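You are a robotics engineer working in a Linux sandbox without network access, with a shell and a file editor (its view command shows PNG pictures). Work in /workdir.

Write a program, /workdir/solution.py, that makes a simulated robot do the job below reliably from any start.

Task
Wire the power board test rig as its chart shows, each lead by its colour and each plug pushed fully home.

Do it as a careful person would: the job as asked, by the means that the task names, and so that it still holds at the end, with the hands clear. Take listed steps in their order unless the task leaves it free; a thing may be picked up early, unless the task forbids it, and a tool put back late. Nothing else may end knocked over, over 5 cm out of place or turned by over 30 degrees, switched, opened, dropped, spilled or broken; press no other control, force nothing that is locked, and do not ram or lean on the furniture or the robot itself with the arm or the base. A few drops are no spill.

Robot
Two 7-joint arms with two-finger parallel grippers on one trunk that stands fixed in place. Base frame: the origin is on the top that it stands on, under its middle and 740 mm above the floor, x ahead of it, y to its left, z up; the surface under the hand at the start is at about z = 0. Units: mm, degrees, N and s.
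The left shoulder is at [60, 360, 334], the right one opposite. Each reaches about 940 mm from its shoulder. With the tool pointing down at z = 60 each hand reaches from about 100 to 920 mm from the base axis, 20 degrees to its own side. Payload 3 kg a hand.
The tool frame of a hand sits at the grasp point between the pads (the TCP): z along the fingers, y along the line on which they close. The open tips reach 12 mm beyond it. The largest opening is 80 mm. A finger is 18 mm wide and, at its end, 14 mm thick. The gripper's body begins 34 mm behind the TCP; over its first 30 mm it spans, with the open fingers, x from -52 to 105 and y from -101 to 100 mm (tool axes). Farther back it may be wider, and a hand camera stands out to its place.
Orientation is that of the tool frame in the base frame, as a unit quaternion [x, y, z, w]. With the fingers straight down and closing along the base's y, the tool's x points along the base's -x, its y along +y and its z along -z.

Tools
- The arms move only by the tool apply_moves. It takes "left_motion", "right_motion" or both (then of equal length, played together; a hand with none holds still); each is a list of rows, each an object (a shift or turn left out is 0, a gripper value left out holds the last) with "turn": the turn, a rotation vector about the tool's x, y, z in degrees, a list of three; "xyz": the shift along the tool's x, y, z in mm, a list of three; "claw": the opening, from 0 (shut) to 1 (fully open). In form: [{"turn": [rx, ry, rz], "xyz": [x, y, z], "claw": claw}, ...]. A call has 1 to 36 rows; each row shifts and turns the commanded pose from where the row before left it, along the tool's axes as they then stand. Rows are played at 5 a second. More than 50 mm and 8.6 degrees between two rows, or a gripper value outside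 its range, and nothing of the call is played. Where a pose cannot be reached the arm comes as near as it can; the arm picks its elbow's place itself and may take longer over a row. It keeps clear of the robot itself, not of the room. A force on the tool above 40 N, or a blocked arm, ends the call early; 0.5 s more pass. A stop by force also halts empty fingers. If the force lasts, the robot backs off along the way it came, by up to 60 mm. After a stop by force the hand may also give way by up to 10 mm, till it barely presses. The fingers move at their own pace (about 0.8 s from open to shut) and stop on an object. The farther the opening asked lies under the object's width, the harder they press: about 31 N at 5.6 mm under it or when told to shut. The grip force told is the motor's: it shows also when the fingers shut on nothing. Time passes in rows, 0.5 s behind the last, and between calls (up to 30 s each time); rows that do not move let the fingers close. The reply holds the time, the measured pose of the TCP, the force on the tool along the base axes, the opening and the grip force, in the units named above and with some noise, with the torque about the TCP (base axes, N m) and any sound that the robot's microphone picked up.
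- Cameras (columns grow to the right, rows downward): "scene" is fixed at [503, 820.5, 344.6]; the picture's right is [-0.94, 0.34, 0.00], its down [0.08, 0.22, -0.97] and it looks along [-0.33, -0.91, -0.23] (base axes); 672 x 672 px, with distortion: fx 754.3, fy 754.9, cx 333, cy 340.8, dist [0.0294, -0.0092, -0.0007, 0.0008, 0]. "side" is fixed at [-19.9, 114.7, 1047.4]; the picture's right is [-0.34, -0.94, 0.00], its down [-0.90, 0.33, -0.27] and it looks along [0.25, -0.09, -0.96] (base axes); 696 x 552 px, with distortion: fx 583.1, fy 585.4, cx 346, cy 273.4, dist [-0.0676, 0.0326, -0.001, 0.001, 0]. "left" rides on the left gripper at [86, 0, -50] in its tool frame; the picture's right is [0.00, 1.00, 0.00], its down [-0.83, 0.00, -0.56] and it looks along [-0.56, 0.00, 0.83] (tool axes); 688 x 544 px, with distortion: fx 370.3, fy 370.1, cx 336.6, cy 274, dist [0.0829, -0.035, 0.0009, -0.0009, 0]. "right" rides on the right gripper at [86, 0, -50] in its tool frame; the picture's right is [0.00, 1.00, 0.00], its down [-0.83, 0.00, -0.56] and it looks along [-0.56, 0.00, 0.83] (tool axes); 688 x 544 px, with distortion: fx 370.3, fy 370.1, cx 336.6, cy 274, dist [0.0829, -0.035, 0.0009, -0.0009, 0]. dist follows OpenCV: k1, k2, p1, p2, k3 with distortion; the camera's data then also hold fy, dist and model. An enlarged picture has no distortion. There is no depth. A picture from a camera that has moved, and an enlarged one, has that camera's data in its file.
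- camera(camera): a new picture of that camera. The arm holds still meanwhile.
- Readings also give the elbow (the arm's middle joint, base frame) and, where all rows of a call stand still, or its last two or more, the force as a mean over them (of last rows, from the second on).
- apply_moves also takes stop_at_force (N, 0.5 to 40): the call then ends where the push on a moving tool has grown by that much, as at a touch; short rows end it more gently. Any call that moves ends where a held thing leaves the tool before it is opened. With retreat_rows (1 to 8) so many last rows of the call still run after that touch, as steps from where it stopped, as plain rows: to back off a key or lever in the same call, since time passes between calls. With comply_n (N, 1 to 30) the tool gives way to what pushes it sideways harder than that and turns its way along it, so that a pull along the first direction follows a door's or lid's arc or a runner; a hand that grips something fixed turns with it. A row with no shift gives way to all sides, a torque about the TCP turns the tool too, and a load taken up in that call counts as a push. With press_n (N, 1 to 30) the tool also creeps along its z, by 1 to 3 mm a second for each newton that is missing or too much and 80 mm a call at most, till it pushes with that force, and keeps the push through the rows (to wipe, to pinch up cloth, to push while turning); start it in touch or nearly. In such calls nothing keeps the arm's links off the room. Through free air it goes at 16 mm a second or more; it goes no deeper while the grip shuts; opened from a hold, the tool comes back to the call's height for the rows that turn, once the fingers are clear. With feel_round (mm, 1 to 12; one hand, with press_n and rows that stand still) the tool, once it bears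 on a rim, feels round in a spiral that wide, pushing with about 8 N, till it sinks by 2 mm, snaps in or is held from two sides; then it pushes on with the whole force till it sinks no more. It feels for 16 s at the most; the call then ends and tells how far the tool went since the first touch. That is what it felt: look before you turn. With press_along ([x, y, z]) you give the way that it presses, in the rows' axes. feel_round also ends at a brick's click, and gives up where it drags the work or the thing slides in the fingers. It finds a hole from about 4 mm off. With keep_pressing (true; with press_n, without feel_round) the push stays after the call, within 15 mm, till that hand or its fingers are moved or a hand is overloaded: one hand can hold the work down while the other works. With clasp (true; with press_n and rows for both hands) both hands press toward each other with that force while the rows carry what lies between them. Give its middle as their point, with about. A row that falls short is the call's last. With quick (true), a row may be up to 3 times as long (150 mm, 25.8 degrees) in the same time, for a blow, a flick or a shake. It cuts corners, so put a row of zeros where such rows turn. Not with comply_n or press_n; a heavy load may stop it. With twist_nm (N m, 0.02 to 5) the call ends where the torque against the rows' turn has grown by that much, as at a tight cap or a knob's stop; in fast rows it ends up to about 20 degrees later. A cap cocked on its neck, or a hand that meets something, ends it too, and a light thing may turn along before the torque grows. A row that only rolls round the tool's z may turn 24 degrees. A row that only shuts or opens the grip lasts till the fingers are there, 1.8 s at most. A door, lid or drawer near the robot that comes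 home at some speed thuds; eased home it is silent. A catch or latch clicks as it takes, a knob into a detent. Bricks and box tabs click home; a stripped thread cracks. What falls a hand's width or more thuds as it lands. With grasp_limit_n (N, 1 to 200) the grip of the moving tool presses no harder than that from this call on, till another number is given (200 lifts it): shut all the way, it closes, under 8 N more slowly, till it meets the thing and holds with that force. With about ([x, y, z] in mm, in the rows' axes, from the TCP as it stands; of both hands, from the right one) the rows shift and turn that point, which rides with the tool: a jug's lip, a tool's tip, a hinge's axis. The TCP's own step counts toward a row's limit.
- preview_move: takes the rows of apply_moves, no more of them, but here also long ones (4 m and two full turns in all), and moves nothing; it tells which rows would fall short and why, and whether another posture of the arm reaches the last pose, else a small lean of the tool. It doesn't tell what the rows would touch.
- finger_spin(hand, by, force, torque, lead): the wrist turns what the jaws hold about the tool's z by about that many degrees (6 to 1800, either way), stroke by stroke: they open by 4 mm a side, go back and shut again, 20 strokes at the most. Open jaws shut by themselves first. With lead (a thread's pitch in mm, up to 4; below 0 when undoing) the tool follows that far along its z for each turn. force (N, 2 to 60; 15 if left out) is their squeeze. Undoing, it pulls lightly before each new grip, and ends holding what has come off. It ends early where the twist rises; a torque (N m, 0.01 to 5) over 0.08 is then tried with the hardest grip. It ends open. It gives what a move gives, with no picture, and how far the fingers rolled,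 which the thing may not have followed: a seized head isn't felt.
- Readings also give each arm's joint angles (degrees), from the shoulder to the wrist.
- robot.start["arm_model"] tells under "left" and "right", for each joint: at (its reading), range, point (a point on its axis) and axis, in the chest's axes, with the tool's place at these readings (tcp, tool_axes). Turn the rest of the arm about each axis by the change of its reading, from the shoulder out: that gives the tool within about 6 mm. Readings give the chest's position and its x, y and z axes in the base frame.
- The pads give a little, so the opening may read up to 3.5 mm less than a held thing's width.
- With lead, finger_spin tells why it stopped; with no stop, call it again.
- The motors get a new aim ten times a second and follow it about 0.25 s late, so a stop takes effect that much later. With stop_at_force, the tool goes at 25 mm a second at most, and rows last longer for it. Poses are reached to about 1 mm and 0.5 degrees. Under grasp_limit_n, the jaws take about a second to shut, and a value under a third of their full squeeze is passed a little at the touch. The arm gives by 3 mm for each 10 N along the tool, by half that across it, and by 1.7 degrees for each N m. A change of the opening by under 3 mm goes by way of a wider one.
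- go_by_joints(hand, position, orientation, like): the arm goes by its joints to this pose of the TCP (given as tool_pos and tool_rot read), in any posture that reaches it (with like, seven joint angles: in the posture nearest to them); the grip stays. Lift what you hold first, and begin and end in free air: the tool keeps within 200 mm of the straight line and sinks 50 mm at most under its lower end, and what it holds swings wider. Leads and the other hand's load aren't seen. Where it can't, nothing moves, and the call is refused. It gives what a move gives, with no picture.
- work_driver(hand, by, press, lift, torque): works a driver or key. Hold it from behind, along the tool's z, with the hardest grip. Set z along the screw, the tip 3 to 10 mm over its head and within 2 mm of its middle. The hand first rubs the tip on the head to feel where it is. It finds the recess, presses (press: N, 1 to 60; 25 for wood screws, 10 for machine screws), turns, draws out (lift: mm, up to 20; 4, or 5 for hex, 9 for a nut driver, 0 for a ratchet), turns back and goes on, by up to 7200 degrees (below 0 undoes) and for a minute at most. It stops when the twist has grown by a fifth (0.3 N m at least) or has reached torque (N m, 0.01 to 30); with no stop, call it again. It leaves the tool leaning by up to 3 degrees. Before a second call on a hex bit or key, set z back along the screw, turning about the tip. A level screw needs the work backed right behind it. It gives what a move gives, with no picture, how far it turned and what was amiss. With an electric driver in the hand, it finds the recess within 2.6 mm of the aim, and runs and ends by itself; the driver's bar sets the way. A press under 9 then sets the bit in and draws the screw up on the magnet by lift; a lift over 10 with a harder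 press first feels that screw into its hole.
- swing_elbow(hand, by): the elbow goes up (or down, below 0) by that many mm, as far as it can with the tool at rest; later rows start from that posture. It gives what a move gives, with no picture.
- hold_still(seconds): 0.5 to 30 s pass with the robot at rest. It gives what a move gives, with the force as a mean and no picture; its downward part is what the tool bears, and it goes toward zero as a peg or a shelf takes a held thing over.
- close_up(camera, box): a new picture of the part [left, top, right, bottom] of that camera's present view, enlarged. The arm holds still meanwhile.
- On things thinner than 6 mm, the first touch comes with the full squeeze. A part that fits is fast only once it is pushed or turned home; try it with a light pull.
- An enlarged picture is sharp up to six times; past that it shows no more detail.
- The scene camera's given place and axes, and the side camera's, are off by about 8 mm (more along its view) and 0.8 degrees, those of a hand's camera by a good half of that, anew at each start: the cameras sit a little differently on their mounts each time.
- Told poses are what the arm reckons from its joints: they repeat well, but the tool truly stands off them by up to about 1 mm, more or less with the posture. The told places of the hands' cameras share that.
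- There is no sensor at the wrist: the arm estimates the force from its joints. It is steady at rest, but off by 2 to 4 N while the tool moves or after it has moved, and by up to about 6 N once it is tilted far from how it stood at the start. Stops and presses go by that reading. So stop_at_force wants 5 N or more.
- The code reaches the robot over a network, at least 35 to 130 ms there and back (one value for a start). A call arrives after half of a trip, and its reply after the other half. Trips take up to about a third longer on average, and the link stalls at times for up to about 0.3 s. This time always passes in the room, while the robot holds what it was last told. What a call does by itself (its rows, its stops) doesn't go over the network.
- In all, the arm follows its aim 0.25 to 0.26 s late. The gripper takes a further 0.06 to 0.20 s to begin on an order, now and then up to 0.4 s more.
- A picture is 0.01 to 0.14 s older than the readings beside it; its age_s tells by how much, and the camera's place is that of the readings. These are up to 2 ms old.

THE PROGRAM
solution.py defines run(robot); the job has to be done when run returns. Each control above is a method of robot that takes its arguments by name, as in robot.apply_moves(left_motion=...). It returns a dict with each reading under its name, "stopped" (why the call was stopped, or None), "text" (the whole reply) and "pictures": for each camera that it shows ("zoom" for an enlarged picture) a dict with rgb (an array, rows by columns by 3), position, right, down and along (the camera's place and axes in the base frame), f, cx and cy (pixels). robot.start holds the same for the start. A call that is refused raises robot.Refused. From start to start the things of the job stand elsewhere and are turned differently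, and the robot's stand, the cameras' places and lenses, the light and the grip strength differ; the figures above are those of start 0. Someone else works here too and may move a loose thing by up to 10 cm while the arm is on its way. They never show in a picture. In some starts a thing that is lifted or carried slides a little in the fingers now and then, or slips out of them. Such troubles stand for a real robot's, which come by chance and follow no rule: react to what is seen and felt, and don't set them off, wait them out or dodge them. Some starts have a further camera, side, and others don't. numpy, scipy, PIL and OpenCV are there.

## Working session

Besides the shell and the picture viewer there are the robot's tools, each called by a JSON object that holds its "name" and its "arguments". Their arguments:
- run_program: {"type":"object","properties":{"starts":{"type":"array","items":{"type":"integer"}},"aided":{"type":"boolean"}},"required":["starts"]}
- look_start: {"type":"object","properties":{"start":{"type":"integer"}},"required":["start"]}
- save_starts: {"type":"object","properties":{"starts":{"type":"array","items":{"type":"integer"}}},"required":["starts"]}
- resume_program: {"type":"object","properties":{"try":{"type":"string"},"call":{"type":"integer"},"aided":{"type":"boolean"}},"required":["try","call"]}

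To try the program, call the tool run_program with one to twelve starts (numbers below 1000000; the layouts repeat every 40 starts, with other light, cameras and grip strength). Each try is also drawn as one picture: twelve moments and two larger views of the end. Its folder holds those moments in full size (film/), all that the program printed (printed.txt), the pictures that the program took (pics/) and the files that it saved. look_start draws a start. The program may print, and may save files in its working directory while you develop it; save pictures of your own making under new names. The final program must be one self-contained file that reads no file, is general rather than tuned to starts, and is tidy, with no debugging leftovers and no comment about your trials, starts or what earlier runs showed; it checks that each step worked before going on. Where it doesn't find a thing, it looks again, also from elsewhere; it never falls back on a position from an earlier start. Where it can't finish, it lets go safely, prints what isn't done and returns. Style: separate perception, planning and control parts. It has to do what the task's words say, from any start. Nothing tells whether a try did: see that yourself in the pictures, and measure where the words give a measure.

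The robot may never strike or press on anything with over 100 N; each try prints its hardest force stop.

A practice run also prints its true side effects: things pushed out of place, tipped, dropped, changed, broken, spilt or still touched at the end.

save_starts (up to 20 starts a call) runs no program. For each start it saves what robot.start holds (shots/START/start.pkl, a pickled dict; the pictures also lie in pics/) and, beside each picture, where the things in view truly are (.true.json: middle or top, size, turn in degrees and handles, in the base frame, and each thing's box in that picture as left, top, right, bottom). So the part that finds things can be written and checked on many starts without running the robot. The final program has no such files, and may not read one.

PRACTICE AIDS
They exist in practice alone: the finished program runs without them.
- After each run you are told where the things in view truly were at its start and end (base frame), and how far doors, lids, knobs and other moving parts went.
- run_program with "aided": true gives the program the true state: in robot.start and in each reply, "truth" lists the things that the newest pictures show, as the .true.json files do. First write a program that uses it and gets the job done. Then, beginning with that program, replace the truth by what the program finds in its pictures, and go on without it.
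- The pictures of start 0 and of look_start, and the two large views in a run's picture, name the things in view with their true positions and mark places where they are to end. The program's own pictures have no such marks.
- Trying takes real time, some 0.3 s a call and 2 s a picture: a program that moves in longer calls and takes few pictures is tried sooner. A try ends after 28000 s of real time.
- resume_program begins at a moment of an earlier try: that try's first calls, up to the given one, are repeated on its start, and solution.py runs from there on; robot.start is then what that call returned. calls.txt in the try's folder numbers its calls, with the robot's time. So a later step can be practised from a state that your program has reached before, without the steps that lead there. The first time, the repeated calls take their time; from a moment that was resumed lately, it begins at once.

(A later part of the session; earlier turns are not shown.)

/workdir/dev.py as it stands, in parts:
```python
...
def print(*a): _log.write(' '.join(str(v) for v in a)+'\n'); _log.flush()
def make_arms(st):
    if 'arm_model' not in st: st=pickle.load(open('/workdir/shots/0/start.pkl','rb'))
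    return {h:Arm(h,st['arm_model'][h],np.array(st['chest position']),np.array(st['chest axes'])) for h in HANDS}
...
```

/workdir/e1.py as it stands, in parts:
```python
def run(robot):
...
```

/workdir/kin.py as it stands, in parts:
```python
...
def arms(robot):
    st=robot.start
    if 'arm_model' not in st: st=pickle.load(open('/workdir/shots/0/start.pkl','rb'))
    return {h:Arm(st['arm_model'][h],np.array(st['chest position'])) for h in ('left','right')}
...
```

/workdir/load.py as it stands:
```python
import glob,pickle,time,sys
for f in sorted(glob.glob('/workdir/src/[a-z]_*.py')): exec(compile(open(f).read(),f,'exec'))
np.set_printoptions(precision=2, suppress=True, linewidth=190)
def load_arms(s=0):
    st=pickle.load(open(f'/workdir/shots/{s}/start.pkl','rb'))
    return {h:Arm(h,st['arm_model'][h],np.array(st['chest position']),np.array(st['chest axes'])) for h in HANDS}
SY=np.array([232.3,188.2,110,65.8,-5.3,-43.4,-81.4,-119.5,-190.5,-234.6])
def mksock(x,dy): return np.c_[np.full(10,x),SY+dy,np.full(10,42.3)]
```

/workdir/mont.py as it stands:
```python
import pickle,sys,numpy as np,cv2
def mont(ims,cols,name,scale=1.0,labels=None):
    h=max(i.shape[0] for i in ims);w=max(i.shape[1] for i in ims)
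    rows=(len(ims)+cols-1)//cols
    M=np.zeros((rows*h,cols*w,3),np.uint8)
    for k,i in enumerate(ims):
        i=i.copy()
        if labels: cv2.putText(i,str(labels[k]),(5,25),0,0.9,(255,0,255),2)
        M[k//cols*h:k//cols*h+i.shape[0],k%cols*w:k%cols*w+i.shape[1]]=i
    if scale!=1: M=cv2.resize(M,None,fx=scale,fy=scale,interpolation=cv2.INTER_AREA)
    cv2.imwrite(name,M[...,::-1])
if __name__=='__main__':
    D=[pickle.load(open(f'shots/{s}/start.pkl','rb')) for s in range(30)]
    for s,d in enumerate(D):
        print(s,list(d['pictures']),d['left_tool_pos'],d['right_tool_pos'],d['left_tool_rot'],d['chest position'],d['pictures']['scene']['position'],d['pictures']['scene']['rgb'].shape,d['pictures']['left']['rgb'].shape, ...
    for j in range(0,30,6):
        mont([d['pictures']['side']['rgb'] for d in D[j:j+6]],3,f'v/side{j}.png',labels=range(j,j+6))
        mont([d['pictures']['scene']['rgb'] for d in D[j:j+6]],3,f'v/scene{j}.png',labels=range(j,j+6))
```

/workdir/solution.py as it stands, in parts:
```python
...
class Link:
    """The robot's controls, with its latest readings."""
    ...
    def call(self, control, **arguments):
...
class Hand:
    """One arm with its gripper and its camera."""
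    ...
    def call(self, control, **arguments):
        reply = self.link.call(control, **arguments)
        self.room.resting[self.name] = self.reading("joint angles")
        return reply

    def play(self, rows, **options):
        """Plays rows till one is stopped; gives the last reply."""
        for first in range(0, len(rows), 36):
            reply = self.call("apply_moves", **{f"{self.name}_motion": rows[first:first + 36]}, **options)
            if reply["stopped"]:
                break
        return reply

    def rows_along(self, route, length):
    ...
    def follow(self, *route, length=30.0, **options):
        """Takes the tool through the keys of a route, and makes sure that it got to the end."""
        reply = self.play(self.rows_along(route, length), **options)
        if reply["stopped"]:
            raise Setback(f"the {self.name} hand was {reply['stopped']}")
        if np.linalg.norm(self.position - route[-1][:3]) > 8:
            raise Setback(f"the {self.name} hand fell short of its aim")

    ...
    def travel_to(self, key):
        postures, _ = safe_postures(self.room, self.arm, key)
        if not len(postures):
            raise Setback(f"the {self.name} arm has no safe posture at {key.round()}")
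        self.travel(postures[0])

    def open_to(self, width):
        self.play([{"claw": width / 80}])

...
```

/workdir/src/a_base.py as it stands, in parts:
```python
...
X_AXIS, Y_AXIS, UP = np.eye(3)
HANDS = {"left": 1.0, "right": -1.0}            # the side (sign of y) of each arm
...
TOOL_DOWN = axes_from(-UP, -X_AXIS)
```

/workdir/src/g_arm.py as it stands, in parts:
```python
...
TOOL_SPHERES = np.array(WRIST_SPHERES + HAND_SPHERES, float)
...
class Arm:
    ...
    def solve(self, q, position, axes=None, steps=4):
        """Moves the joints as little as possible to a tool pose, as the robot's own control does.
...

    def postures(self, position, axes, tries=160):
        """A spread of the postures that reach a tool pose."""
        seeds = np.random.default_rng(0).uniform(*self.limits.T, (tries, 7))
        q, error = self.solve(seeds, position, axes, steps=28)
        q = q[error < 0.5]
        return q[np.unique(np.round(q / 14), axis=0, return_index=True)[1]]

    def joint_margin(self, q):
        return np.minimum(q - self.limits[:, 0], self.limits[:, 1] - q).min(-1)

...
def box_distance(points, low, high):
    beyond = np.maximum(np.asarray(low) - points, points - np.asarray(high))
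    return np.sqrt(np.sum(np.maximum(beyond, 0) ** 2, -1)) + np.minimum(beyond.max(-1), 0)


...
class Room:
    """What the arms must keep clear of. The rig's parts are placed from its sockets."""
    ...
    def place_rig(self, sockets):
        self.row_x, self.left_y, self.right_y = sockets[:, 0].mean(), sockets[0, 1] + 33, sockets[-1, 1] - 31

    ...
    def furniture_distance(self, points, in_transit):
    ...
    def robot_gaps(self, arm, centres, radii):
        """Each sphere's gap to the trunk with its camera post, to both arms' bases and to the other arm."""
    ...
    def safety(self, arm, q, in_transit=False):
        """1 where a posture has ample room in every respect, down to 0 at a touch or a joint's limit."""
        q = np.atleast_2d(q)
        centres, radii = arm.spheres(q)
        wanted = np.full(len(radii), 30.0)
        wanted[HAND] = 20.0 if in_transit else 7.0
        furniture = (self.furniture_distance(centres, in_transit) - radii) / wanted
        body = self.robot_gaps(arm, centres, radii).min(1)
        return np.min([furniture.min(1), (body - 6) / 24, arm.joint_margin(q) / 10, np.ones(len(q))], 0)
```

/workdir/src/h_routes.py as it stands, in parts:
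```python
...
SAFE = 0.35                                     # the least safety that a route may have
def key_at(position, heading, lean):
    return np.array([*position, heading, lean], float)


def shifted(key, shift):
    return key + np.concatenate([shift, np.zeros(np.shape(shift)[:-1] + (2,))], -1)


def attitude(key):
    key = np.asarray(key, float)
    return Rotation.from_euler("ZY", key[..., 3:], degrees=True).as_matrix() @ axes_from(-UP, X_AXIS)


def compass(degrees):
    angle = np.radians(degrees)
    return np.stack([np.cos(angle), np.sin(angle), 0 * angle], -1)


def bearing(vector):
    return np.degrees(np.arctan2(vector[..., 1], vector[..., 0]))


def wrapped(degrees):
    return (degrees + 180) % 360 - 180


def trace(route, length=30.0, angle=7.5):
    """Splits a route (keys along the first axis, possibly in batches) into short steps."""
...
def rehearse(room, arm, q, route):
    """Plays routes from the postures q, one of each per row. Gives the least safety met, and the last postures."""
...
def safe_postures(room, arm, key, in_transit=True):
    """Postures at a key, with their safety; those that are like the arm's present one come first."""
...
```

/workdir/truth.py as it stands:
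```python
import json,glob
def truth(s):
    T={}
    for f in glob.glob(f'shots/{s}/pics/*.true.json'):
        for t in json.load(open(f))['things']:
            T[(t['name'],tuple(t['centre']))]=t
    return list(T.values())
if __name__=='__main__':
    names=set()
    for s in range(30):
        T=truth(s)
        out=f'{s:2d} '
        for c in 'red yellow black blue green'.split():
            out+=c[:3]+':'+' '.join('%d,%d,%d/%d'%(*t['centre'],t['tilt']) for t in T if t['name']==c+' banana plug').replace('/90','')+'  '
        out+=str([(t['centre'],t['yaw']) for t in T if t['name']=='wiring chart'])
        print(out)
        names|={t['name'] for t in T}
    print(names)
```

```bash
cd /workdir && sed -E 's/ F \[.*\] w [0-9.]+//' runs/010_start0/log.txt | cut -c1-210
```

```text
  #1 apply_moves left 8  [450.1, 271.5, 399.1] q [  6 -29   6 137   3  71  10]    t 2.2 dt 1.9
  #2 apply_moves right 8  [449.8, -289.2, 400.4] q [  5 -29   4 138   2  72   8]    t 4.5 dt 1.5
  #3 go_by_joints left 0  [329.9, 400.2, 420.5] q [  2 -54  -8 150  -6  84  -2] ('dq', array([-0.5,  0.1,  0.2, -0.1,  0.4,  0.1, -0.6]))   t 6.2 dt 2.2
  #4 apply_moves left 1  [330.0, 400.1, 420.4] q [  2 -54  -8 150  -6  84  -2]    t 7.8 dt 2.0
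  #5 go_by_joints right 0  [329.8, -400.2, 419.7] q [  2 -54  -8 150  -6  84  -2] ('dq', array([-0.5, -0.1,  0.3,  0.1,  0.3, -0.2, -0.6]))   t 9.3 dt 1.5
  #6 apply_moves right 1  [330.0, -400.0, 419.6] q [  2 -54  -8 150  -6  84  -2]    t 10.6 dt 1.0
none [191.7 252.3 145.   51.9 -45. ]
GO left [163.7 -42.9 145.  298.  -45. ] [ -26.6   20.3   94.8  157.9 -140.3   30.1  -46. ] 1.0 1 0.0 s
  #7 go_by_joints left 0  [477.8, 274.8, 270.0] q [-10 -17  42 154 -74  58 -24] ('dq', array([ 1.6,  0.3, -1.4,  0. , -0.5,  0.8,  0.2]))   t 13.1 dt 1.9
  #8 go_by_joints left 0  [163.5, -42.7, 145.2] q [ -27   21   95  158 -139   30  -47] ('dq', array([-0.4,  0.4,  0.4,  0.2,  0.9,  0.4, -1. ]))   t 15.4 dt 3.2
none [ 196.9 -264.6  145.   271.3    0. ]
GO left [195.3 -95.4 145.  283.8   0. ] [   5.1   17.5   65.6  141.   -28.6   34.9 -162.4] 1.0 1 0.0 s
  #9 go_by_joints left 0  [195.8, -66.4, 139.4] q [ -10   18   80  150  -83   32 -105] ('dq', array([ 0.8, -1.3, -0.9,  0. ,  0.6, -1.2, -0.1]))   t 17.7 dt 1.8
  #10 go_by_joints left 0  [194.7, -95.4, 145.1] q [   4   18   66  141  -29   35 -162] ('dq', array([-0.8,  0.5,  0.8, -0. , -0.8,  0.3,  0.8]))   t 19.9 dt 1.7
GO left [ 183.5 -204.9  145.   145.1  -45. ] [40.1 48.4 38.1 87.4  0.7 87.6 41.7] 1.0 1 0.0 s
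  #11 go_by_joints left 0  [209.4, -147.6, 159.6] q [ 16  28  57 123 -19  52 -94] ('dq', array([ 0.2, -0.1, -0.2,  0.1,  0.1, -0.2,  0.1]))   t 22.3 dt 2.4
  #12 go_by_joints left 0  [203.8, -182.1, 155.5] q [ 29  38  47 106  -9  70 -26] ('dq', array([ 0.5, -0.5, -0.6,  0.3,  0.5, -0.4, -0.4]))   t 24.8 dt 1.7
  #13 go_by_joints left 0  [183.5, -204.5, 144.7] q [40 49 38 87  1 88 42] ('dq', array([-0.3,  0.2,  0.3,  0. , -0.1,  0.1,  0.5]))   t 27.2 dt 2.2
none [156.7 140.2 145.  100.9   0. ]
none [257.3 258.5 145.  260.9   0. ]
GO left [ 195.8 -124.9  145.    57.8    0. ] [-126.6  -11.1 -159.6  136.7   -7.1   33.   -42.8] 0.44232689259567337 5 2.8 s
  #14 go_by_joints left 0  [374.3, 135.1, 217.7] q [ 37  -9  -2 145   1  60  14] ('dq', array([-1.8, -0.1,  1.8,  0.1,  0.4, -0.1, -0.4]))   t 35.2 dt 7.5
  #15 go_by_joints left 0  [-66.0, 1016.1, 682.9] q [-27  -2 -72  87  -3  47   3] ('dq', array([ 0.6,  0.5, -1. , -0.4,  0.8,  0.5, -0.5]))   t 39.9 dt 4.3
  #16 go_by_joints left 0  [-140.8, 143.5, 1214.7] q [-120  -11  -61   26  -70   41    4] ('dq', array([-27.1, -14.8,  79.5,  -3.6, -62.1,   7.9,  10.8]))   t 44.4 dt 3.5
  #17 go_by_joints left 0  [-158.1, -62.4, 1112.8] q [-124   -6 -105   39  -31   39   -1] ('dq', array([ 0.8, -0.3,  0. , -0.3, -0.7,  0.2,  0. ]))   t 46.5 dt 2.3
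  #18 go_by_joints left 0  [131.8, -193.3, 1023.7] q [-127    0 -151   54   11   37   -8] ('dq', array([ 2.5,  0.4, -2.8,  0.7,  1.1, -0.6, -0.7]))   t 49.1 dt 2.3
  #19 go_by_joints REFUSED go_by_joints was refused: it found no way there; nothing moved {'hand': 'left', 'position': [22.011903058791745, -188.00123827431, 654.0291344174202], 'like': [-131.8406637204646, 30.
SETBACK go_by_joints was refused: it found no way there; nothing moved
GO left [ 192.2 -215.1  145.   224.5    0. ] [ 94.8  23.1 -18.  118.4  10.9  40.  114.1] 0.4868159229335731 4 1.1 s
  #20 go_by_joints left 0  [-148.6, 503.9, 1143.4] q [ -66   50 -157   72    5   31    0] ('dq', array([ 1.1, -0.5,  0.3, -0.2, -2. , -0. ,  1.1]))   t 54.1 dt 3.0
  #21 go_by_joints left 0  [223.0, 957.2, 919.8] q [  0  21 -95  61  -8  44  19] ('dq', array([-0.2, -0.3,  0.5, -0.2, -0.8,  0.3,  0.4]))   t 56.9 dt 2.7
  #22 go_by_joints left 0  [510.7, 172.3, 1029.1] q [ 62  -7 -30  52 -19  56  36] ('dq', array([-5.6, -0. ,  4.5,  0.7,  1.3, -0.7, -0.2]))   t 59.6 dt 1.7
  #23 go_by_joints left 0  [454.2, -186.7, 363.8] q [ 73  10 -20 111  10  34  55] ('dq', array([-3.6, -0.2,  3.8,  0.1, -1.1, -0.2,  0.9]))   t 62.1 dt 2.6
  #24 go_by_joints left 0  [192.7, -214.9, 144.8] q [ 94  23 -18 118  11  40 114] ('dq', array([-0.4, -0.1,  0.3,  0.1, -0.2, -0.1,  0.4]))   t 64.3 dt 1.6
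none [205.8 233.7 145.   14.3 -45. ]
GO left [ 184.3 -245.1  145.   230.9  -45. ] [ 23.5  36.8  54.1 124.4  48.3  13.9  71. ] 1.0 1 0.0 s
  #25 go_by_joints left 0  [167.6, -219.1, 83.3] q [ 59  30  18 122  30  27  93] ('dq', array([ 0. , -0.1, -0. ,  0.2,  0.3, -0.3, -0.1]))   t 66.3 dt 1.4
  #26 go_by_joints left 0  [184.0, -245.5, 144.9] q [ 24  37  54 124  49  14  70] ('dq', array([ 0.4, -0.2, -0.3, -0.1,  1.1,  0.3, -0.9]))   t 68.1 dt 2.6
GO left [ 203.  -134.3  145.   302.4  -45. ] [ 110.6   14.8  -37.1  134.4 -149.8   10.6  -11.6] 1.0 2 0.0 s
  #27 go_by_joints left 0  [358.6, -146.4, 88.7] q [ 50  27  10 127  16  15  66] ('dq', array([-1.6,  0. ,  1.4,  0.2, -1.7, -0.1,  1.2]))   t 70.3 dt 1.5
  #28 go_by_joints left 0  [516.6, -42.9, 205.8] q [ 76  16 -34 129 -16  17  60] ('dq', array([-2.9, -0.6,  2.8, -0.1, -1.6,  0.5,  1. ]))   t 72.4 dt 1.9
  #29 go_by_joints left 0  [349.1, -136.3, 178.9] q [ 90  15 -32 132 -84  15  24] ('dq', array([-3.1, -0.6,  3.3, -0.1, -0.8,  0.8,  0.2]))   t 74.8 dt 3.5
  #30 go_by_joints left 0  [202.7, -134.1, 144.9] q [ 106   14  -33  135 -148   11  -15] ('dq', array([-4.6, -0.9,  4.3,  0.4,  2.1,  0.7, -3.4]))   t 77.2 dt 2.7
  #31 go_by_joints left 0  [510.2, 102.6, 425.7] q [ 72 -26 -30 141 -88  52   6] ('dq', array([-3.8,  1. ,  3. ,  0. ,  1. , -1.7, -0. ]))   t 79.5 dt 2.6
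  #32 go_by_joints left 0  [329.7, 399.7, 419.9] q [ 41 -66 -31 148 -28  94  25] ('dq', array([-3.9,  1.9,  1.8,  0.4,  2.1, -1.9, -2.8]))   t 81.7 dt 3.0
GO right [191.5 141.7 145.   53.3 -45. ] [ -12.6   80.    82.6  148.3 -137.3   75.5  -86.9] 1.0 2 0.0 s
  #33 go_by_joints right 0  [365.9, -208.2, 251.8] q [  2 -18  58 160 -63  75 -60] ('dq', array([ 1.6,  0.3, -1.7,  0.1, -0.4,  0.1, -0.1]))   t 84.5 dt 3.1
  #34 go_by_joints right 0  [294.8, -49.8, 88.9] q [ -3  29  68 154 -99  73 -72] ('dq', array([ 2.4, -2.5, -2. , -0.2,  1. , -2.2,  0.7]))   t 86.6 dt 2.6
  #35 go_by_joints right 0  [192.0, 142.1, 145.5] q [ -12   74   82  148 -135   72  -84] ('dq', array([ 0.9, -5.5, -0.1, -0.7,  2.2, -3.5,  3.3]))   t 88.8 dt 3.2
GO right [215.7 160.8 145.   69.  -45. ] [  14.1   25.6   53.6  133.3 -142.4   18.9  -53.6] 1.0 1 0.0 s
  #36 go_by_joints right 0  [215.8, 161.0, 145.4] q [  14   25   53  133 -142   19  -54] ('dq', array([ 0.4, -0.2, -0.3, -0.1,  0.2, -0.2, -0. ]))   t 91.0 dt 2.5
none [ 146.8 -234.3  145.   307.9  -45. ]
GO right [240.6 210.9 145.  169.9 -45. ] [ 37.9  34.9  26.6 105.9  31.7  61.7  52.2] 1.0 1 0.0 s
  #37 go_by_joints right 0  [309.0, 187.1, 143.1] q [ 23  28  43 124 -84  32 -19] ('dq', array([ 0.8, -0.5, -1. , -0. ,  0.6, -0.7, -0.3]))   t 93.3 dt 2.6
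  #38 go_by_joints right 0  [313.7, 162.0, 114.0] q [ 30  32  36 115 -27  48  17] ('dq', array([-0.6,  0.3,  0.7, -0. , -0.5,  0.1,  0.5]))   t 95.5 dt 3.5
  #39 go_by_joints right 0  [240.1, 211.2, 145.4] q [ 38  35  27 106  32  62  52] ('dq', array([-0.1, -0.1,  0.2,  0.1, -0.1, -0.2,  0.1]))   t 97.7 dt 2.6
GO right [121.   81.6 145.  259.2   0. ] [-71.3  -3.  153.8 147.9   2.7  29.5   1. ] 0.593086394200857 1 0.0 s
  #40 go_by_joints right 0  [183.8, 182.6, 303.9] q [-17  15  91 127  18  46  26] ('dq', array([-0.4, -0.7,  0.3,  0.1,  0.6,  0. , -0.6]))   t 100.3 dt 3.3
  #41 go_by_joints right 0  [121.1, 81.2, 144.9] q [-64  -3 147 148   3  30   1] ('dq', array([ 6.9, -0.2, -6.8,  0. ,  0.3,  0.1, -0.4]))   t 102.8 dt 3.9
GO right [ 159.5 -159.5  145.   230.2  -45. ] [104.8  -7.2 -47.2 157.5   1.7  71.9   8.6] 1.0 1 0.0 s
  #42 go_by_joints right 0  [173.5, -3.1, 135.4] q [ -6  -4  80 151   2  44   3] ('dq', array([ 2.1,  0.2, -2.3,  0.2, -0.2, -0.2, -0.2]))   t 105.6 dt 3.2
  #43 go_by_joints right 0  [186.9, -79.6, 147.0] q [ 47  -6  19 154   2  58   6] ('dq', array([-1. , -0.1,  1.1,  0.1,  0. , -0.1, -0.1]))   t 108.2 dt 3.1
  #44 go_by_joints right 0  [159.4, -159.6, 144.6] q [102  -7 -44 158   2  72   8] ('dq', array([-2.8,  0.4,  2.9, -0. ,  0.5,  0. , -0.4]))   t 110.7 dt 3.7
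none [ 254.9 -195.7  145.   173.6    0. ]
none [179.2  50.1 145.    8.8 -45. ]
GO right [214.3 234.7 145.  297.7   0. ] [-81.5 -27.6 155.9 112.7  16.2  42.9 -52.8] 0.8149785190882227 1 0.0 s
  #45 go_by_joints right 0  [235.8, 2.2, 257.0] q [ 41 -14  22 142   7  62 -12] ('dq', array([ 0.1,  0. , -0. , -0.2, -0.2,  0.1,  0.1]))   t 113.5 dt 3.0
  #46 go_by_joints right 0  [249.5, 130.5, 274.4] q [-20 -20  90 128  10  53 -32] ('dq', array([-0.2,  1.2,  0.4, -0.1, -1.6,  0.1,  1. ]))   t 116.2 dt 3.2
  #47 go_by_joints right 0  [213.8, 234.9, 145.2] q [-75 -29 149 112  22  44 -56] ('dq', array([ 6.5, -1.7, -7. , -0.3,  5.3,  1.1, -3.4]))   t 118.8 dt 3.9
GO right [ 212.4 -142.5  145.   276.7  -45. ] [-12.3 -14.7  83.  154.9  -7.8  66.9 -25.9] 1.0 1 0.0 s
  #48 go_by_joints right 0  [213.1, -142.5, 145.0] q [-11 -13  82 155  -9  67 -24] ('dq', array([ 0.9,  1.8, -1.4, -0.1, -1.5,  0.2,  1.4]))   t 121.6 dt 3.3
GO right [ 236.4 -244.9  145.   297.2    0. ] [ -37.1  -14.7   60.3  160.7 -153.3  -29.4   61.5] 0.3552949901014891 1 0.0 s
  #49 go_by_joints right 0  [353.2, -93.8, 156.0] q [-19 -13  74 156 -58  36   4] ('dq', array([ 0.8,  0.9, -0.9, -0.3, -0.6,  0.6,  0.1]))   t 123.6 dt 2.5
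  #50 go_by_joints right 0  [334.5, -101.5, 141.5] q [ -30  -15   69  158 -105    2   34] ('dq', array([-1.7, -1.2,  2. , -0.2, -0.1, -0.9,  0.9]))   t 125.5 dt 3.4
  #51 go_by_joints right 0  [236.6, -244.9, 144.8] q [ -39  -16   61  161 -151  -30   58] ('dq', array([-1.7, -0.9,  0.6,  0.4,  2.3, -0.4, -3. ]))   t 127.4 dt 2.2
GO right [ 172.5 -102.6  145.   248.9    0. ] [  5.2 -85.6  84.6 169.8  83.9  86.6 -53.5] 0.41711566970330693 1 0.0 s
  #52 go_by_joints REFUSED go_by_joints was refused: it found no way there; nothing moved {'hand': 'right', 'position': [360.31211860483086, -137.3346568825474, 169.61276375838403], 'like': [-27.802383417267293
SETBACK go_by_joints was refused: it found no way there; nothing moved
  #53 go_by_joints right 0  [492.5, -292.9, 263.4] q [-35 -28  44 157 -96  11  30] ('dq', array([ 2.9,  1.3, -2.7,  0.1, -1.2,  1.5,  0.3]))   t 129.8 dt 2.7
  #54 go_by_joints right 0  [449.1, -478.1, 413.3] q [-36 -43  32 153 -40  49   2] ('dq', array([ 1.2,  0.5, -1. , -0.2, -1. ,  0.6,  0.7]))   t 132.2 dt 2.8
  #55 go_by_joints right 0  [330.2, -399.9, 420.0] q [-34 -57  18 150  15  86 -25] ('dq', array([ 2.7,  0.6, -1.5,  0.1, -1.6, -0.7,  2. ]))   t 134.3 dt 3.4
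```

```bash
cd /workdir && python3 - <<'EOF'
s=open('src/g_arm.py').read()
old=s[s.index("    def postures(self"):s.index("    def joint_margin")]
new='''    def postures(self, position, axes, tries=120):
        """A spread of the ordinary postures that reach a tool pose: none with the shoulder turned over."""
        seeds = np.random.default_rng(0).uniform((-90, -30, -90, 100, -150, -10, -190), (90, 60, 90, 165, 150, 110, 100),
                                                 (tries, 7))
        q, error = self.solve(seeds, position, axes, steps=22)
        q = q[(error < 0.5) & np.all(np.abs(q[:, :3]) < (125, 75, 125), 1)]
        return q[np.unique(np.round(q / 14), axis=0, return_index=True)[1]]

'''
s=s.replace(old,new)
s=s.replace('''        body = self.robot_gaps(arm, centres, radii).min(1)
        return np.min([furniture.min(1), (body - 6) / 24, arm.joint_margin(q) / 10, np.ones(len(q))], 0)''',
'''        body = self.robot_gaps(arm, centres, radii).min(1)
        inside = -box_distance(centres[:, -1], (-100, -600, -100), (700, 600, 650))
        return np.min([furniture.min(1), (body - 6) / 24, inside / 30, arm.joint_margin(q) / 10, np.ones(len(q))], 0)''')
open('src/g_arm.py','w').write(s)
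EOF
cat > src/d_things.py <<'EOF'


@dataclass
class Plug:
    """A plug's pose: the middle of its barrel's front face, and the way its pin points."""
    front: np.ndarray
    direction: np.ndarray

    def point(self, back):
        return self.front - np.multiply.outer(back, self.direction)

    def in_frame(self, position, axes):
        return Plug((self.front - position) @ axes, self.direction @ axes)
EOF
cat > src/i_plans.py <<'EOF'


# ---- Plugging in ---------------------------------------------------------------------
# The hand takes a lying plug at a slant of 45 degrees and tips it upright by leaning as far the other way.

GRASP_BACK = 21.0                               # from the barrel's front to the TCP
GRASP_ABOVE = 9.8                               # from the barrel's axis to the TCP
ARRIVAL = 150.0 * UP                            # from a grasp to where the empty hand arrives
LIFT = 100.0 * UP
OVER_SOCKET = 70.0 * UP                         # from a seated plug to where it is brought


@dataclass
class Plan:
    hand: str
    posture: np.ndarray                         # at the start of the route
    route: list
    merit: float


def slanted_grasp(plug):
    rise = np.degrees(np.arcsin(plug.direction[2]))
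    return key_at(plug.point(GRASP_BACK) + GRASP_ABOVE * UP, bearing(plug.direction), max(-45 - rise, -46))


def seated_key(held, socket, heading):
    """The tool's key with the held plug (given in the tool frame) upright and home in the socket."""
    key = np.zeros(np.shape(heading) + (5,))
    key[..., 3], key[..., 4] = heading, np.degrees(np.arctan2(held.direction[0], held.direction[2]))
    key[..., :3] = socket - attitude(key) @ held.front
    return key


def way_out(seated):
    back = shifted(seated, -40 * attitude(seated)[..., 2])
    return [back, shifted(back, 80 * UP)]


def carry_routes(start, held, socket, count):
    """Random routes from start to above the socket, that come at it from the front; and their seated keys."""
    random = np.random.default_rng(1)
    turn_by = wrapped(180 + random.choice(np.arange(-40, 41, 10), count) - start[3])
    other_way = (np.abs(turn_by) > 90) & (random.random(count) < 0.5)
    seated = seated_key(held, socket, start[3] + turn_by - 360 * np.sign(turn_by) * other_way)
    over = shifted(seated, OVER_SOCKET)
    second = start + (over - start) * random.uniform(0.4, 1.2, (count, 5)).clip(0, 1)
    second[:, :3] = over[:, :3] + random.uniform((-110, -30, -10), (-40, 30, 30), (count, 3))
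    first = start + (second - start) * random.uniform(-0.2, 1.2, (count, 5)).clip(0, 1)
    first[:, 0] = np.minimum(first[:, 0] + random.uniform(0, 90, count), socket[0] - 50)
    return [np.tile(start, (count, 1)), first, second, over], seated


def cable_winding(route, anchor):
    """The most that the cable, which leaves opposite the heading, gets wound round the fingers on a route."""
    steps = np.array([route[0], *trace(route)])
    towards = np.unwrap(bearing(anchor - steps[..., :3]), period=360, axis=0)
    winding = steps[..., 3] + 180 - towards
    return np.abs(winding - winding[0] + wrapped(winding[0])).max(0)


def best_carry(room, arm, postures, start, held, socket, tether, count=240):
    """The best of many routes from one of the postures at start: its posture's index, the route and its merit."""
    route, seated = carry_routes(start, held, socket, count)
    merit = -np.abs(wrapped(seated[:, 3] - 180)) / 150 - np.maximum(cable_winding(route, tether.anchor) - 150, 0) / 200
    chosen = np.flatnonzero(tether.allows(route))
    if not len(chosen):
        return None
    index = np.arange(len(chosen)) % len(postures)
    route = [key[chosen] for key in route]
    safety, _ = rehearse(room, arm, postures[index], [*route, seated[chosen], *way_out(seated[chosen])])
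    best = np.argmax(np.where(safety > SAFE, np.minimum(safety, 0.8) + merit[chosen], -9))
    if safety[best] <= SAFE:
        return None
    return index[best], [key[best] for key in route], min(safety[best], 0.8) + merit[chosen][best]


@dataclass
class Tether:
    """Where a plug's cable runs to, and how far from there the hand may take the plug."""
    anchor: np.ndarray
    reach: float = np.inf

    def allows(self, route):
        distances = np.linalg.norm(np.array(route)[..., :3] - self.anchor, axis=-1)
        return distances.max(0) <= np.maximum(self.reach, distances[0] + 5)


def plan_plugging(room, plug, socket, tether):
    """The best plan to take a lying plug straight to a socket, or None. Its route begins where the hand arrives."""
    grasp = slanted_grasp(plug)
    held = plug.in_frame(grasp[:3], attitude(grasp))
    approach = [shifted(grasp, ARRIVAL), grasp, shifted(grasp, LIFT)]
    plans = []
    for name, arm in room.arms.items():
        arrivals, _ = safe_postures(room, arm, approach[0])
        if len(arrivals):
            safety, lifted = rehearse(room, arm, arrivals, approach)
            fit = np.flatnonzero(safety > max(SAFE, min(safety.max() - 0.2, 0.7)))
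            carry = len(fit) and best_carry(room, arm, lifted[fit], approach[-1], held, socket, tether, 400)
            if carry:
                index = fit[carry[0]]
                plans.append(Plan(name, arrivals[index], approach[:2] + carry[1], carry[2] + min(safety[index], 0.8) / 2))
    return max(plans, key=lambda plan: plan.merit, default=None)
EOF
cat > t.py <<'EOF'
exec(open('load.py').read())
from truth import truth
A=load_arms(); room=Room(A)
for h,s in HANDS.items():
    room.resting[h]=A[h].solve(A[h].reference,np.array([330,400*s,420]),TOOL_DOWN,30)[0][0]
PAIR=dict(red=(0,2),black=(1,5),yellow=(3,4),blue=(6,8),green=(7,9))
for s,x,dy in ((0,358,0),(2,308,0),(15,358,-90)):
    S=mksock(x,dy); room.place_rig(S); T=truth(s)
    for c,pair in PAIR.items():
        P=[t for t in T if t['name']==c+' banana plug']; P.sort(key=lambda t:-t['centre'][1])
        for i,t in enumerate(P):
            d=compass(t['yaw']+90); d*=np.sign(d[1])*(1 if i==0 else -1)
            plug=Plug(np.array([*t['centre'][:2],5.5])+7*d,d); out=''
            for k in pair:
                t0=time.time(); p=plan_plugging(room,plug,S[k],Tether(np.array(P[1-i]['centre'])))
                out+=' | s%d %s %.1fs'%(k,'-' if p is None else '%s %.2f turn %d yaw %d'%(p.hand,p.merit,p.route[-1][3]-p.route[0][3],wrapped(p.route[-1][3]-180)),time.time()-t0)
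            print(s,c,plug.front.round(),round(bearing(d)),out)
EOF
python3 t.py
```

```text
0 red [209. 231.   6.] 92  | s0 right 0.80 turn 128 yaw 40 2.2s | s2 right 0.71 turn -242 yaw 30 2.6s
0 red [172. -81.   6.] -100  | s0 - 0.0s | s2 - 0.0s
0 black [305. 246.   6.] 79  | s1 - 0.1s | s5 - 0.1s
0 black [ 242. -177.    6.] -100  | s1 - 0.1s | s5 - 0.1s
0 yellow [150. 202.   6.] 103  | s3 left 0.68 turn 37 yaw -40 2.9s | s4 left 0.81 turn 37 yaw -40 2.9s
0 yellow [ 232. -104.    6.] -88  | s3 - 3.7s | s4 left 0.72 turn 248 yaw -20 3.7s
0 blue [213. -23.   6.] 91  | s6 left 1.00 turn 59 yaw -30 3.6s | s8 left 1.00 turn 59 yaw -30 3.3s
0 blue [ 226. -340.    6.] -94  | s6 - 0.1s | s8 - 0.1s
0 green [271.  59.   6.] 77  | s7 - 0.1s | s9 - 0.1s
0 green [ 238. -257.    6.] -103  | s7 - 0.1s | s9 - 0.1s
2 red [ -8. 202.   6.] 107  | s0 - 0.1s | s2 - 0.1s
2 red [ 90. -98.   6.] -111  | s0 - 0.0s | s2 - 0.0s
2 black [233. 229.   6.] 91  | s1 - 0.1s | s5 - 0.1s
2 black [ 257. -199.    6.] -89  | s1 - 0.1s | s5 - 0.1s
2 yellow [151. 143.   6.] 78  | s3 - 0.1s | s4 - 0.1s
2 yellow [  83. -167.    6.] -105  | s3 - 0.1s | s4 - 0.1s
2 blue [88. 78.  6.] 95  | s6 - 0.0s | s8 - 0.0s
2 blue [ 166. -230.    6.] -79  | s6 - 2.6s | s8 - 2.1s
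2 green [215.  -0.   6.] 82  | s7 - 0.1s | s9 - 0.1s
2 green [ 199. -317.    6.] -98  | s7 - 0.1s | s9 - 0.1s
15 red [209. 212.   6.] 78  | s0 right 0.73 turn -228 yaw 30 2.7s | s2 right 0.83 turn -228 yaw 30 3.1s
15 red [170. -97.   6.] -177  | s0 - 1.5s | s2 - 1.6s
15 black [273. 167.   6.] 92  | s1 - 0.1s | s5 - 0.1s
15 black [ 309. -259.    6.] -87  | s1 - 0.1s | s5 - 0.1s
15 yellow [216.  48.   6.] 66  | s3 - 0.1s | s4 - 0.1s
15 yellow [ 118. -254.    6.] -109  | s3 right 0.52 turn -40 yaw 30 1.5s | s4 right 0.10 turn 249 yaw -40 1.3s
15 blue [122. -90.   6.] 31  | s6 - 0.0s | s8 - 0.0s
15 blue [ 236. -381.    6.] -77  | s6 - 0.0s | s8 - 0.0s
15 green [268. -25.   6.] 92  | s7 - 0.1s | s9 - 0.1s
15 green [ 305. -340.    6.] -88  | s7 - 0.1s | s9 - 0.1s
```

```bash
cd /workdir && cat > t.py <<'EOF'
exec(open('load.py').read())
import matplotlib; matplotlib.use('Agg'); import matplotlib.pyplot as plt
A=load_arms(); room=Room(A)
for h,s in HANDS.items():
    room.resting[h]=A[h].solve(A[h].reference,np.array([330,400*s,420]),TOOL_DOWN,30)[0][0]
fig,ax=plt.subplots(4,2,figsize=(16,13))
for j,x in enumerate((358,308)):
  room.place_rig(mksock(x,0))
  for i,(h,lean) in enumerate((('left',0),('right',0),('left',-45),('right',-45))):
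    arm=A[h]; a=ax[i,j]
    for X in range(0,341,40):
      for Y in range(-380,381,60):
        for psi in range(0,360,45):
            key=key_at([X,Y,13.5 if lean==0 else 15.3],psi,lean)
            c=key[:3]+TOOL_SPHERES[:,:3]@attitude(key).T
            if (room.furniture_distance(c,False)-TOOL_SPHERES[:,3]).min()<2: continue
            q=arm.postures(key[:3],attitude(key),40)
            if not len(q): continue
            s=room.safety(arm,q); q=q[s>.35]
            if not len(q): continue
            s,_=rehearse(room,arm,q,[key,shifted(key,80*UP)]); s=s.max()
            if s>0.35:
                d=compass(psi)*17; a.plot([-Y,-Y-d[1]],[X,X+d[0]],color='g' if s>.7 else 'r',lw=2)
    a.set_title(f'{h} lean {lean} row {x}'); a.set_aspect('equal'); a.set_xlim(-410,410); a.set_ylim(-30,350)
plt.tight_layout(); plt.savefig('v/a.png',dpi=90)
EOF
rm -f v/a.png; time python3 t.py
```

```text
Traceback (most recent call last):
  File "/workdir/t.py", line 2, in <module>
    import matplotlib; matplotlib.use('Agg'); import matplotlib.pyplot as plt
    ^^^^^^^^^^^^^^^^^
ModuleNotFoundError: No module named 'matplotlib'

real	0m0.477s
user	0m0.561s
sys	0m0.048s
```

```bash
cd /workdir && cat > t.py <<'EOF'
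exec(open('load.py').read())
from mont import mont
A=load_arms(); room=Room(A)
for h,s in HANDS.items():
    room.resting[h]=A[h].solve(A[h].reference,np.array([330,400*s,420]),TOOL_DOWN,30)[0][0]
ims=[]
for i,(h,lean) in enumerate((('left',0),('right',0),('left',-45),('right',-45))):
  for j,x in enumerate((358,308)):
    room.place_rig(mksock(x,0))
    arm=A[h]; im=np.full((380,820,3),255,np.uint8); P=lambda X,Y:(int(410-Y),int(355-X))
    for X in range(0,341,40):
      cv2.putText(im,str(X),P(X,410),0,0.35,(0,0,0))
      for Y in range(-360,361,60):
        if X==0: cv2.putText(im,str(Y),P(-22,Y+10),0,0.35,(0,0,0))
        for psi in range(0,360,45):
            key=key_at([X,Y,13.5 if lean==0 else 15.3],psi,lean)
            c=key[:3]+TOOL_SPHERES[:,:3]@attitude(key).T
            if (room.furniture_distance(c,False)-TOOL_SPHERES[:,3]).min()<2: continue
            q=arm.postures(key[:3],attitude(key),40)
            if not len(q): continue
            s=room.safety(arm,q); q=q[s>.35]
            if not len(q): continue
            s,_=rehearse(room,arm,q,[key,shifted(key,80*UP)]); s=s.max()
            if s>0.35:
                d=compass(psi)*17; cv2.line(im,P(X,Y),P(X+d[0],Y+d[1]),(0,160,0) if s>.7 else (255,0,0),2)
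    cv2.putText(im,f'{h} lean {lean} row {x}',(300,14),0,0.5,(0,0,255)); ims.append(im)
mont(ims,2,'v/a.png')
EOF
rm -f v/a.png; time python3 t.py
```

```text
real	1m1.727s
user	1m1.788s
sys	0m0.056s
```

View /workdir/v/a.png

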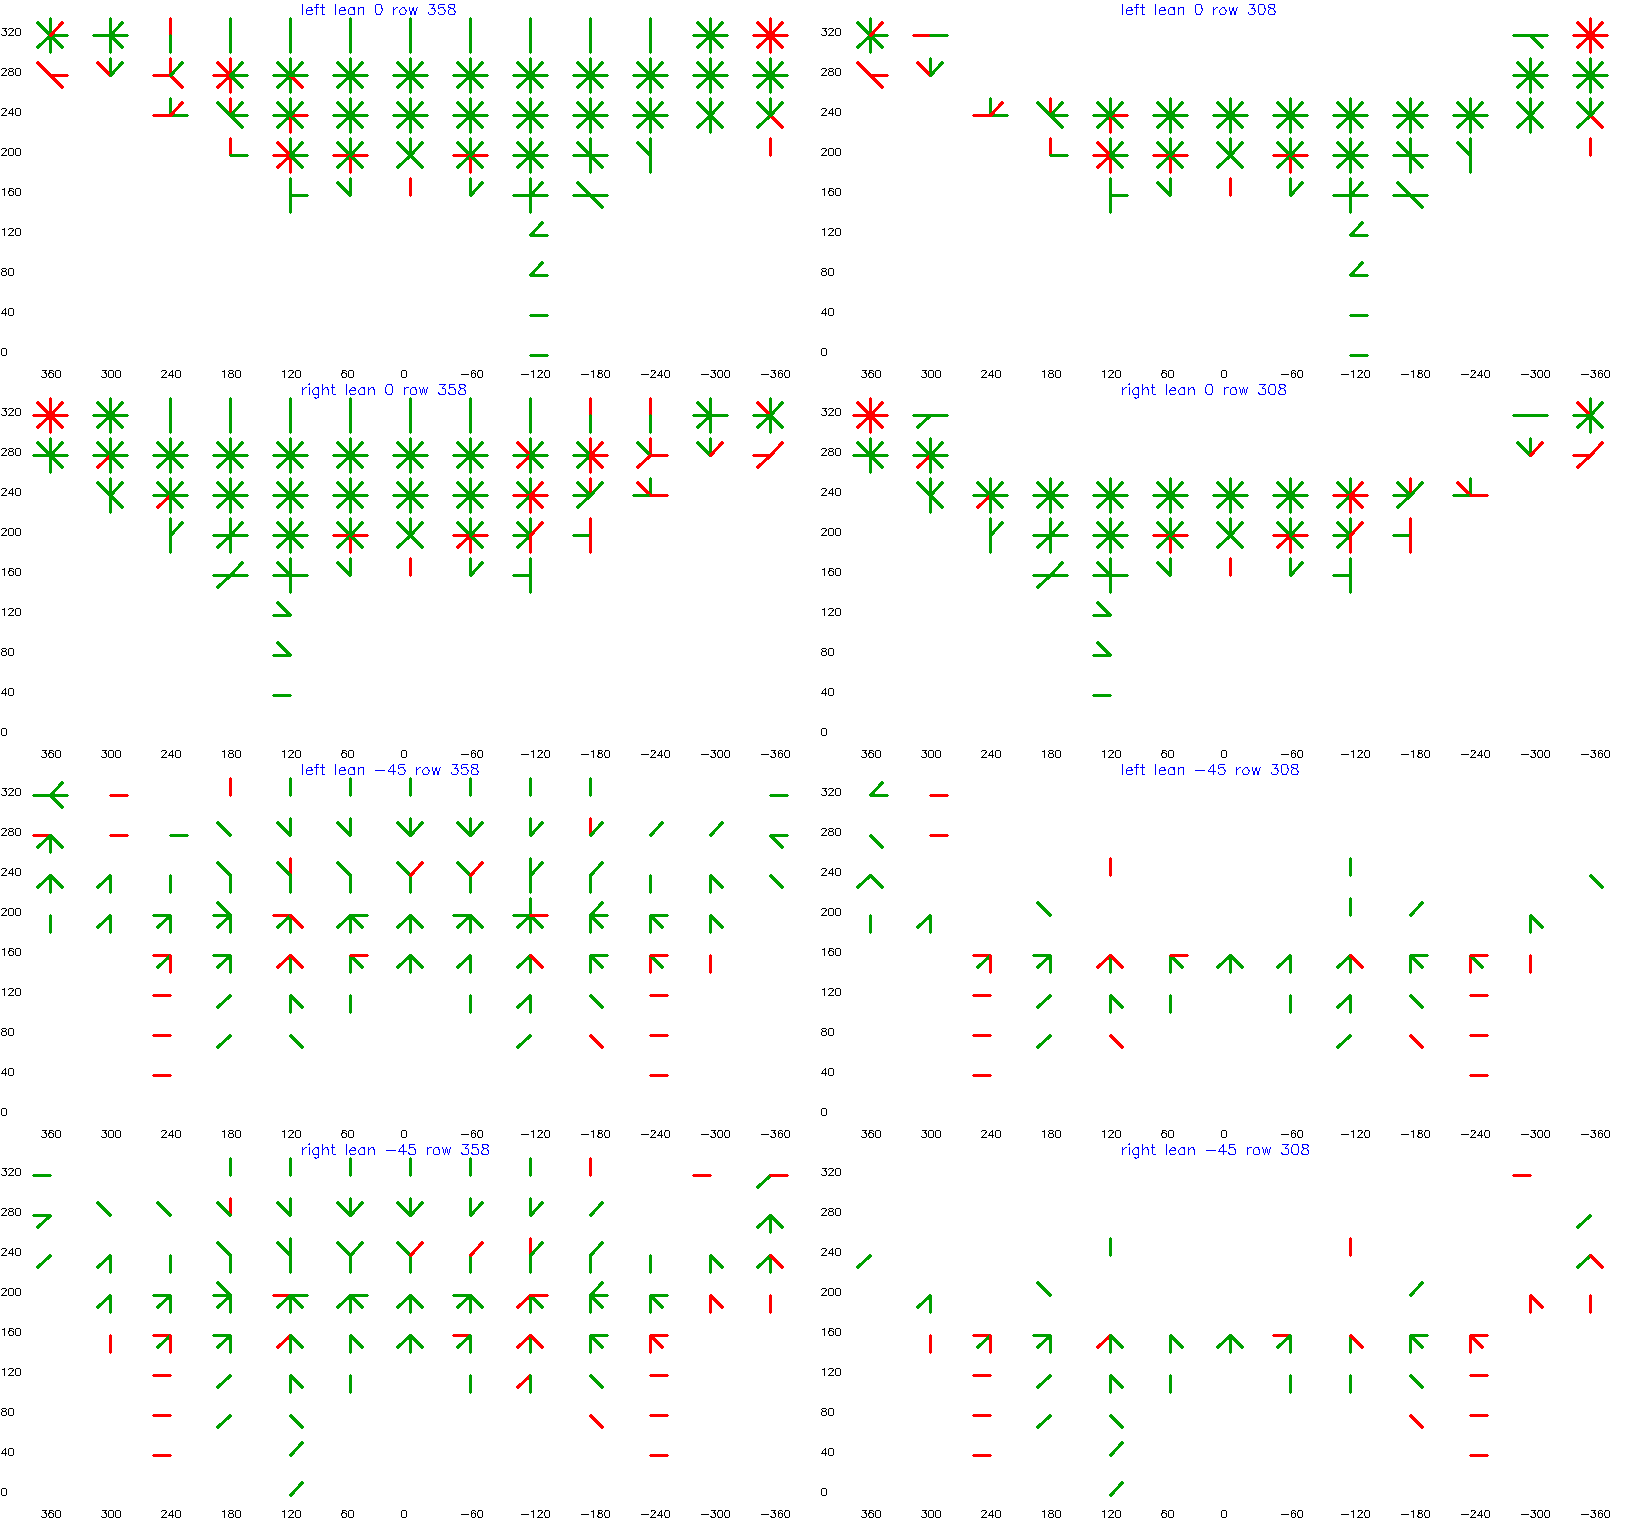

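```bash
cd /workdir && cat > t.py <<'EOF'
exec(open('load.py').read())
import cProfile
A=load_arms(); room=Room(A)
for h,s in HANDS.items():
    room.resting[h]=A[h].solve(A[h].reference,np.array([330,400*s,420]),TOOL_DOWN,30)[0][0]
room.place_rig(mksock(358,0))
d=compass(180.); cProfile.run("plan_plugging(room,Plug(np.array([190,0,5.5]),d),np.array([358,0,42.3]),Tether(np.array([358,60,80.])))",sort='tottime',filename='/tmp/p')
import pstats; pstats.Stats('/tmp/p').sort_stats('tottime').print_stats(9)
for x,X in ((358,210),(308,170)):
  room.place_rig(mksock(x,0)); room.left_y+=60; room.right_y-=100
  for ys in (280,190,70,-40,-190,-330):
    out='row %d ys %4d '%(x,ys)
    for psi in (150,180,210):
      Y=np.clip(ys,-200,200)*0.8; d=compass(float(psi))
      p=plan_plugging(room,Plug(np.array([X,Y,5.5])+21*d,d),np.array([x,ys,42.3]),Tether(np.array([x,ys*.8,80.])))
      out+=' | %d %-30s'%(psi,'-' if p is None else '%s %.2f turn %d yaw %d'%(p.hand,p.merit,p.route[-1][3]-p.route[0][3],wrapped(p.route[-1][3]-180)))
    print(out,flush=True)
EOF
time python3 t.py | grep -v '^$' | cut -c1-170
```

```text
Wed Dec 23 18:54:19 2026    /tmp/p
         148305 function calls (148295 primitive calls) in 1.376 seconds
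   Ordered by: internal time
   List reduced from 235 to 9 due to restriction <9>
   ncalls  tottime  percall  cumtime  percall filename:lineno(function)
     5127    0.478    0.000    0.478    0.000 {method 'reduce' of 'numpy.ufunc' objects}
      261    0.345    0.001    0.518    0.002 /workdir/src/g_arm.py:106(sphere_gaps)
      513    0.126    0.000    0.150    0.000 /workdir/src/g_arm.py:34(frames)
      522    0.079    0.000    0.320    0.001 /workdir/src/g_arm.py:95(box_distance)
      348    0.072    0.000    0.130    0.000 /workdir/src/g_arm.py:100(segment_distance)
       89    0.067    0.001    0.260    0.003 /workdir/src/g_arm.py:48(solve)
      174    0.022    0.000    0.066    0.000 /workdir/src/g_arm.py:80(spheres)
       94    0.017    0.000    0.030    0.000 /workdir/src/h_routes.py:18(attitude)
row 358 ys  280  | 150 right 0.58 turn 70 yaw 40      | 180 right 0.84 turn 40 yaw 40      | 210 right 0.71 turn 10 yaw 40     
row 358 ys  190  | 150 right 0.66 turn 70 yaw 40      | 180 right 0.70 turn 40 yaw 40      | 210 right 0.61 turn 10 yaw 40     
row 358 ys   70  | 150 left 0.60 turn -10 yaw -40     | 180 -                              | 210 right 0.54 turn 10 yaw 40     
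row 358 ys  -40  | 150 right 0.81 turn 60 yaw 30      | 180 right 0.71 turn 40 yaw 40      | 210 right 0.93 turn 10 yaw 40     
row 358 ys -190  | 150 left 0.70 turn -10 yaw -40     | 180 left 0.70 turn -40 yaw -40     | 210 -                             
row 358 ys -330  | 150 left 0.54 turn -10 yaw -40     | 180 left 0.71 turn -40 yaw -40     | 210 left 0.61 turn -70 yaw -40    
row 308 ys  280  | 150 -                              | 180 -                              | 210 -                             
row 308 ys  190  | 150 -                              | 180 -                              | 210 -                             
row 308 ys   70  | 150 left 0.88 turn 50 yaw 20       | 180 left 1.02 turn 10 yaw 10       | 210 left 1.03 turn -20 yaw 10     
row 308 ys  -40  | 150 -                              | 180 -                              | 210 -                             
row 308 ys -190  | 150 -                              | 180 left 0.57 turn -40 yaw -40     | 210 -                             
row 308 ys -330  | 150 -                              | 180 -                              | 210 -                             
real	0m45.448s
user	0m42.463s
sys	0m2.915s
```

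```bash
cd /workdir && cat >> dev.py <<'EOF'
def true_plugs(o,c):
    T=o['truth']; T=T if isinstance(T,list) else T['things']
    return [t for t in T if t['name']==c+' banana plug']
def snap(hand,name,box=None):
    o=hand.link.call('camera',camera=hand.name) if box is None else hand.link.call('close_up',camera=hand.name,box=box)
    o=dict(o); o['tool']=(hand.position,hand.axes); o['mount']=hand.mount; pickle.dump(o,open(name+'.pkl','wb')); return o
EOF
cat > e1.py <<'EOF'
def run(robot):
    link=Link(robot); room=Room(make_arms(robot.start)); H={h:Hand(link,room,h) for h in HANDS}
    for h,hand in H.items():
        k=hand.key; k[2]=400; k2=k.copy(); k2[0]=450; hand.follow(k,k2)
    for h,hand in H.items(): hand.travel_to(key_at([330,400*HANDS[h],420],180,0)); hand.open_to(22)
    room.place_rig(np.c_[np.full(10,358),np.linspace(232,-235,10),np.full(10,42.3)])
    hand=H['left']
    d=compass(92.+0); c=np.array([213,-30,5.5]); plug=Plug(c+7*d,d)
    g=key_at(plug.point(21)+8*UP,bearing(d)+180,0)
    hand.travel_to(shifted(g,150*UP)); snap(hand,'a')
    hand.follow(shifted(g,20*UP)); hand.follow(g,length=5)
    hand.open_to(0); hand.follow(shifted(g,70*UP)); print(true_plugs(snap(hand,'b'),'blue'))
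    def K(phi,zt,gap,lean=-10):
        P=np.array([340-gap-37*np.sin(np.radians(phi)),-81.4,zt+37*np.cos(np.radians(phi))]); k=key_at(P,180,lean); k[:3]-=8*attitude(k)[:,2]; return k
    hand.follow(shifted(K(80,20,10),50*UP),K(80,20,10)); print(true_plugs(snap(hand,'c'),'blue'))
    H['right'].travel_to(key_at([300,-330,130],-90,35)); snap(H['right'],'d')
    hand.play([{'claw':0},{}],grasp_limit_n=10)
    hand.play(hand.rows_along([K(80,20,-6)],1.5),stop_at_force=5); print(true_plugs(snap(H['right'],'e',[229,150,459,380]),'blue'))
    for i,phi in enumerate(range(75,5,-10)):
        hand.play(hand.rows_along([K(phi,20+(80-phi)/7,0)],1.5)+[{},{}])
        print(phi,link.readings['left_mean force'],true_plugs(snap(H['right'],'f%d'%i,[229,150,459,380]),'blue'))
    hand.play([{'claw':0},{}],grasp_limit_n=200)
    hand.follow(shifted(hand.key,[-20,0,40])); print(true_plugs(snap(hand,'g'),'blue'))
EOF
cat src/[a-z]_*.py dev.py e1.py > solution.py
```

```text
(no output)
```

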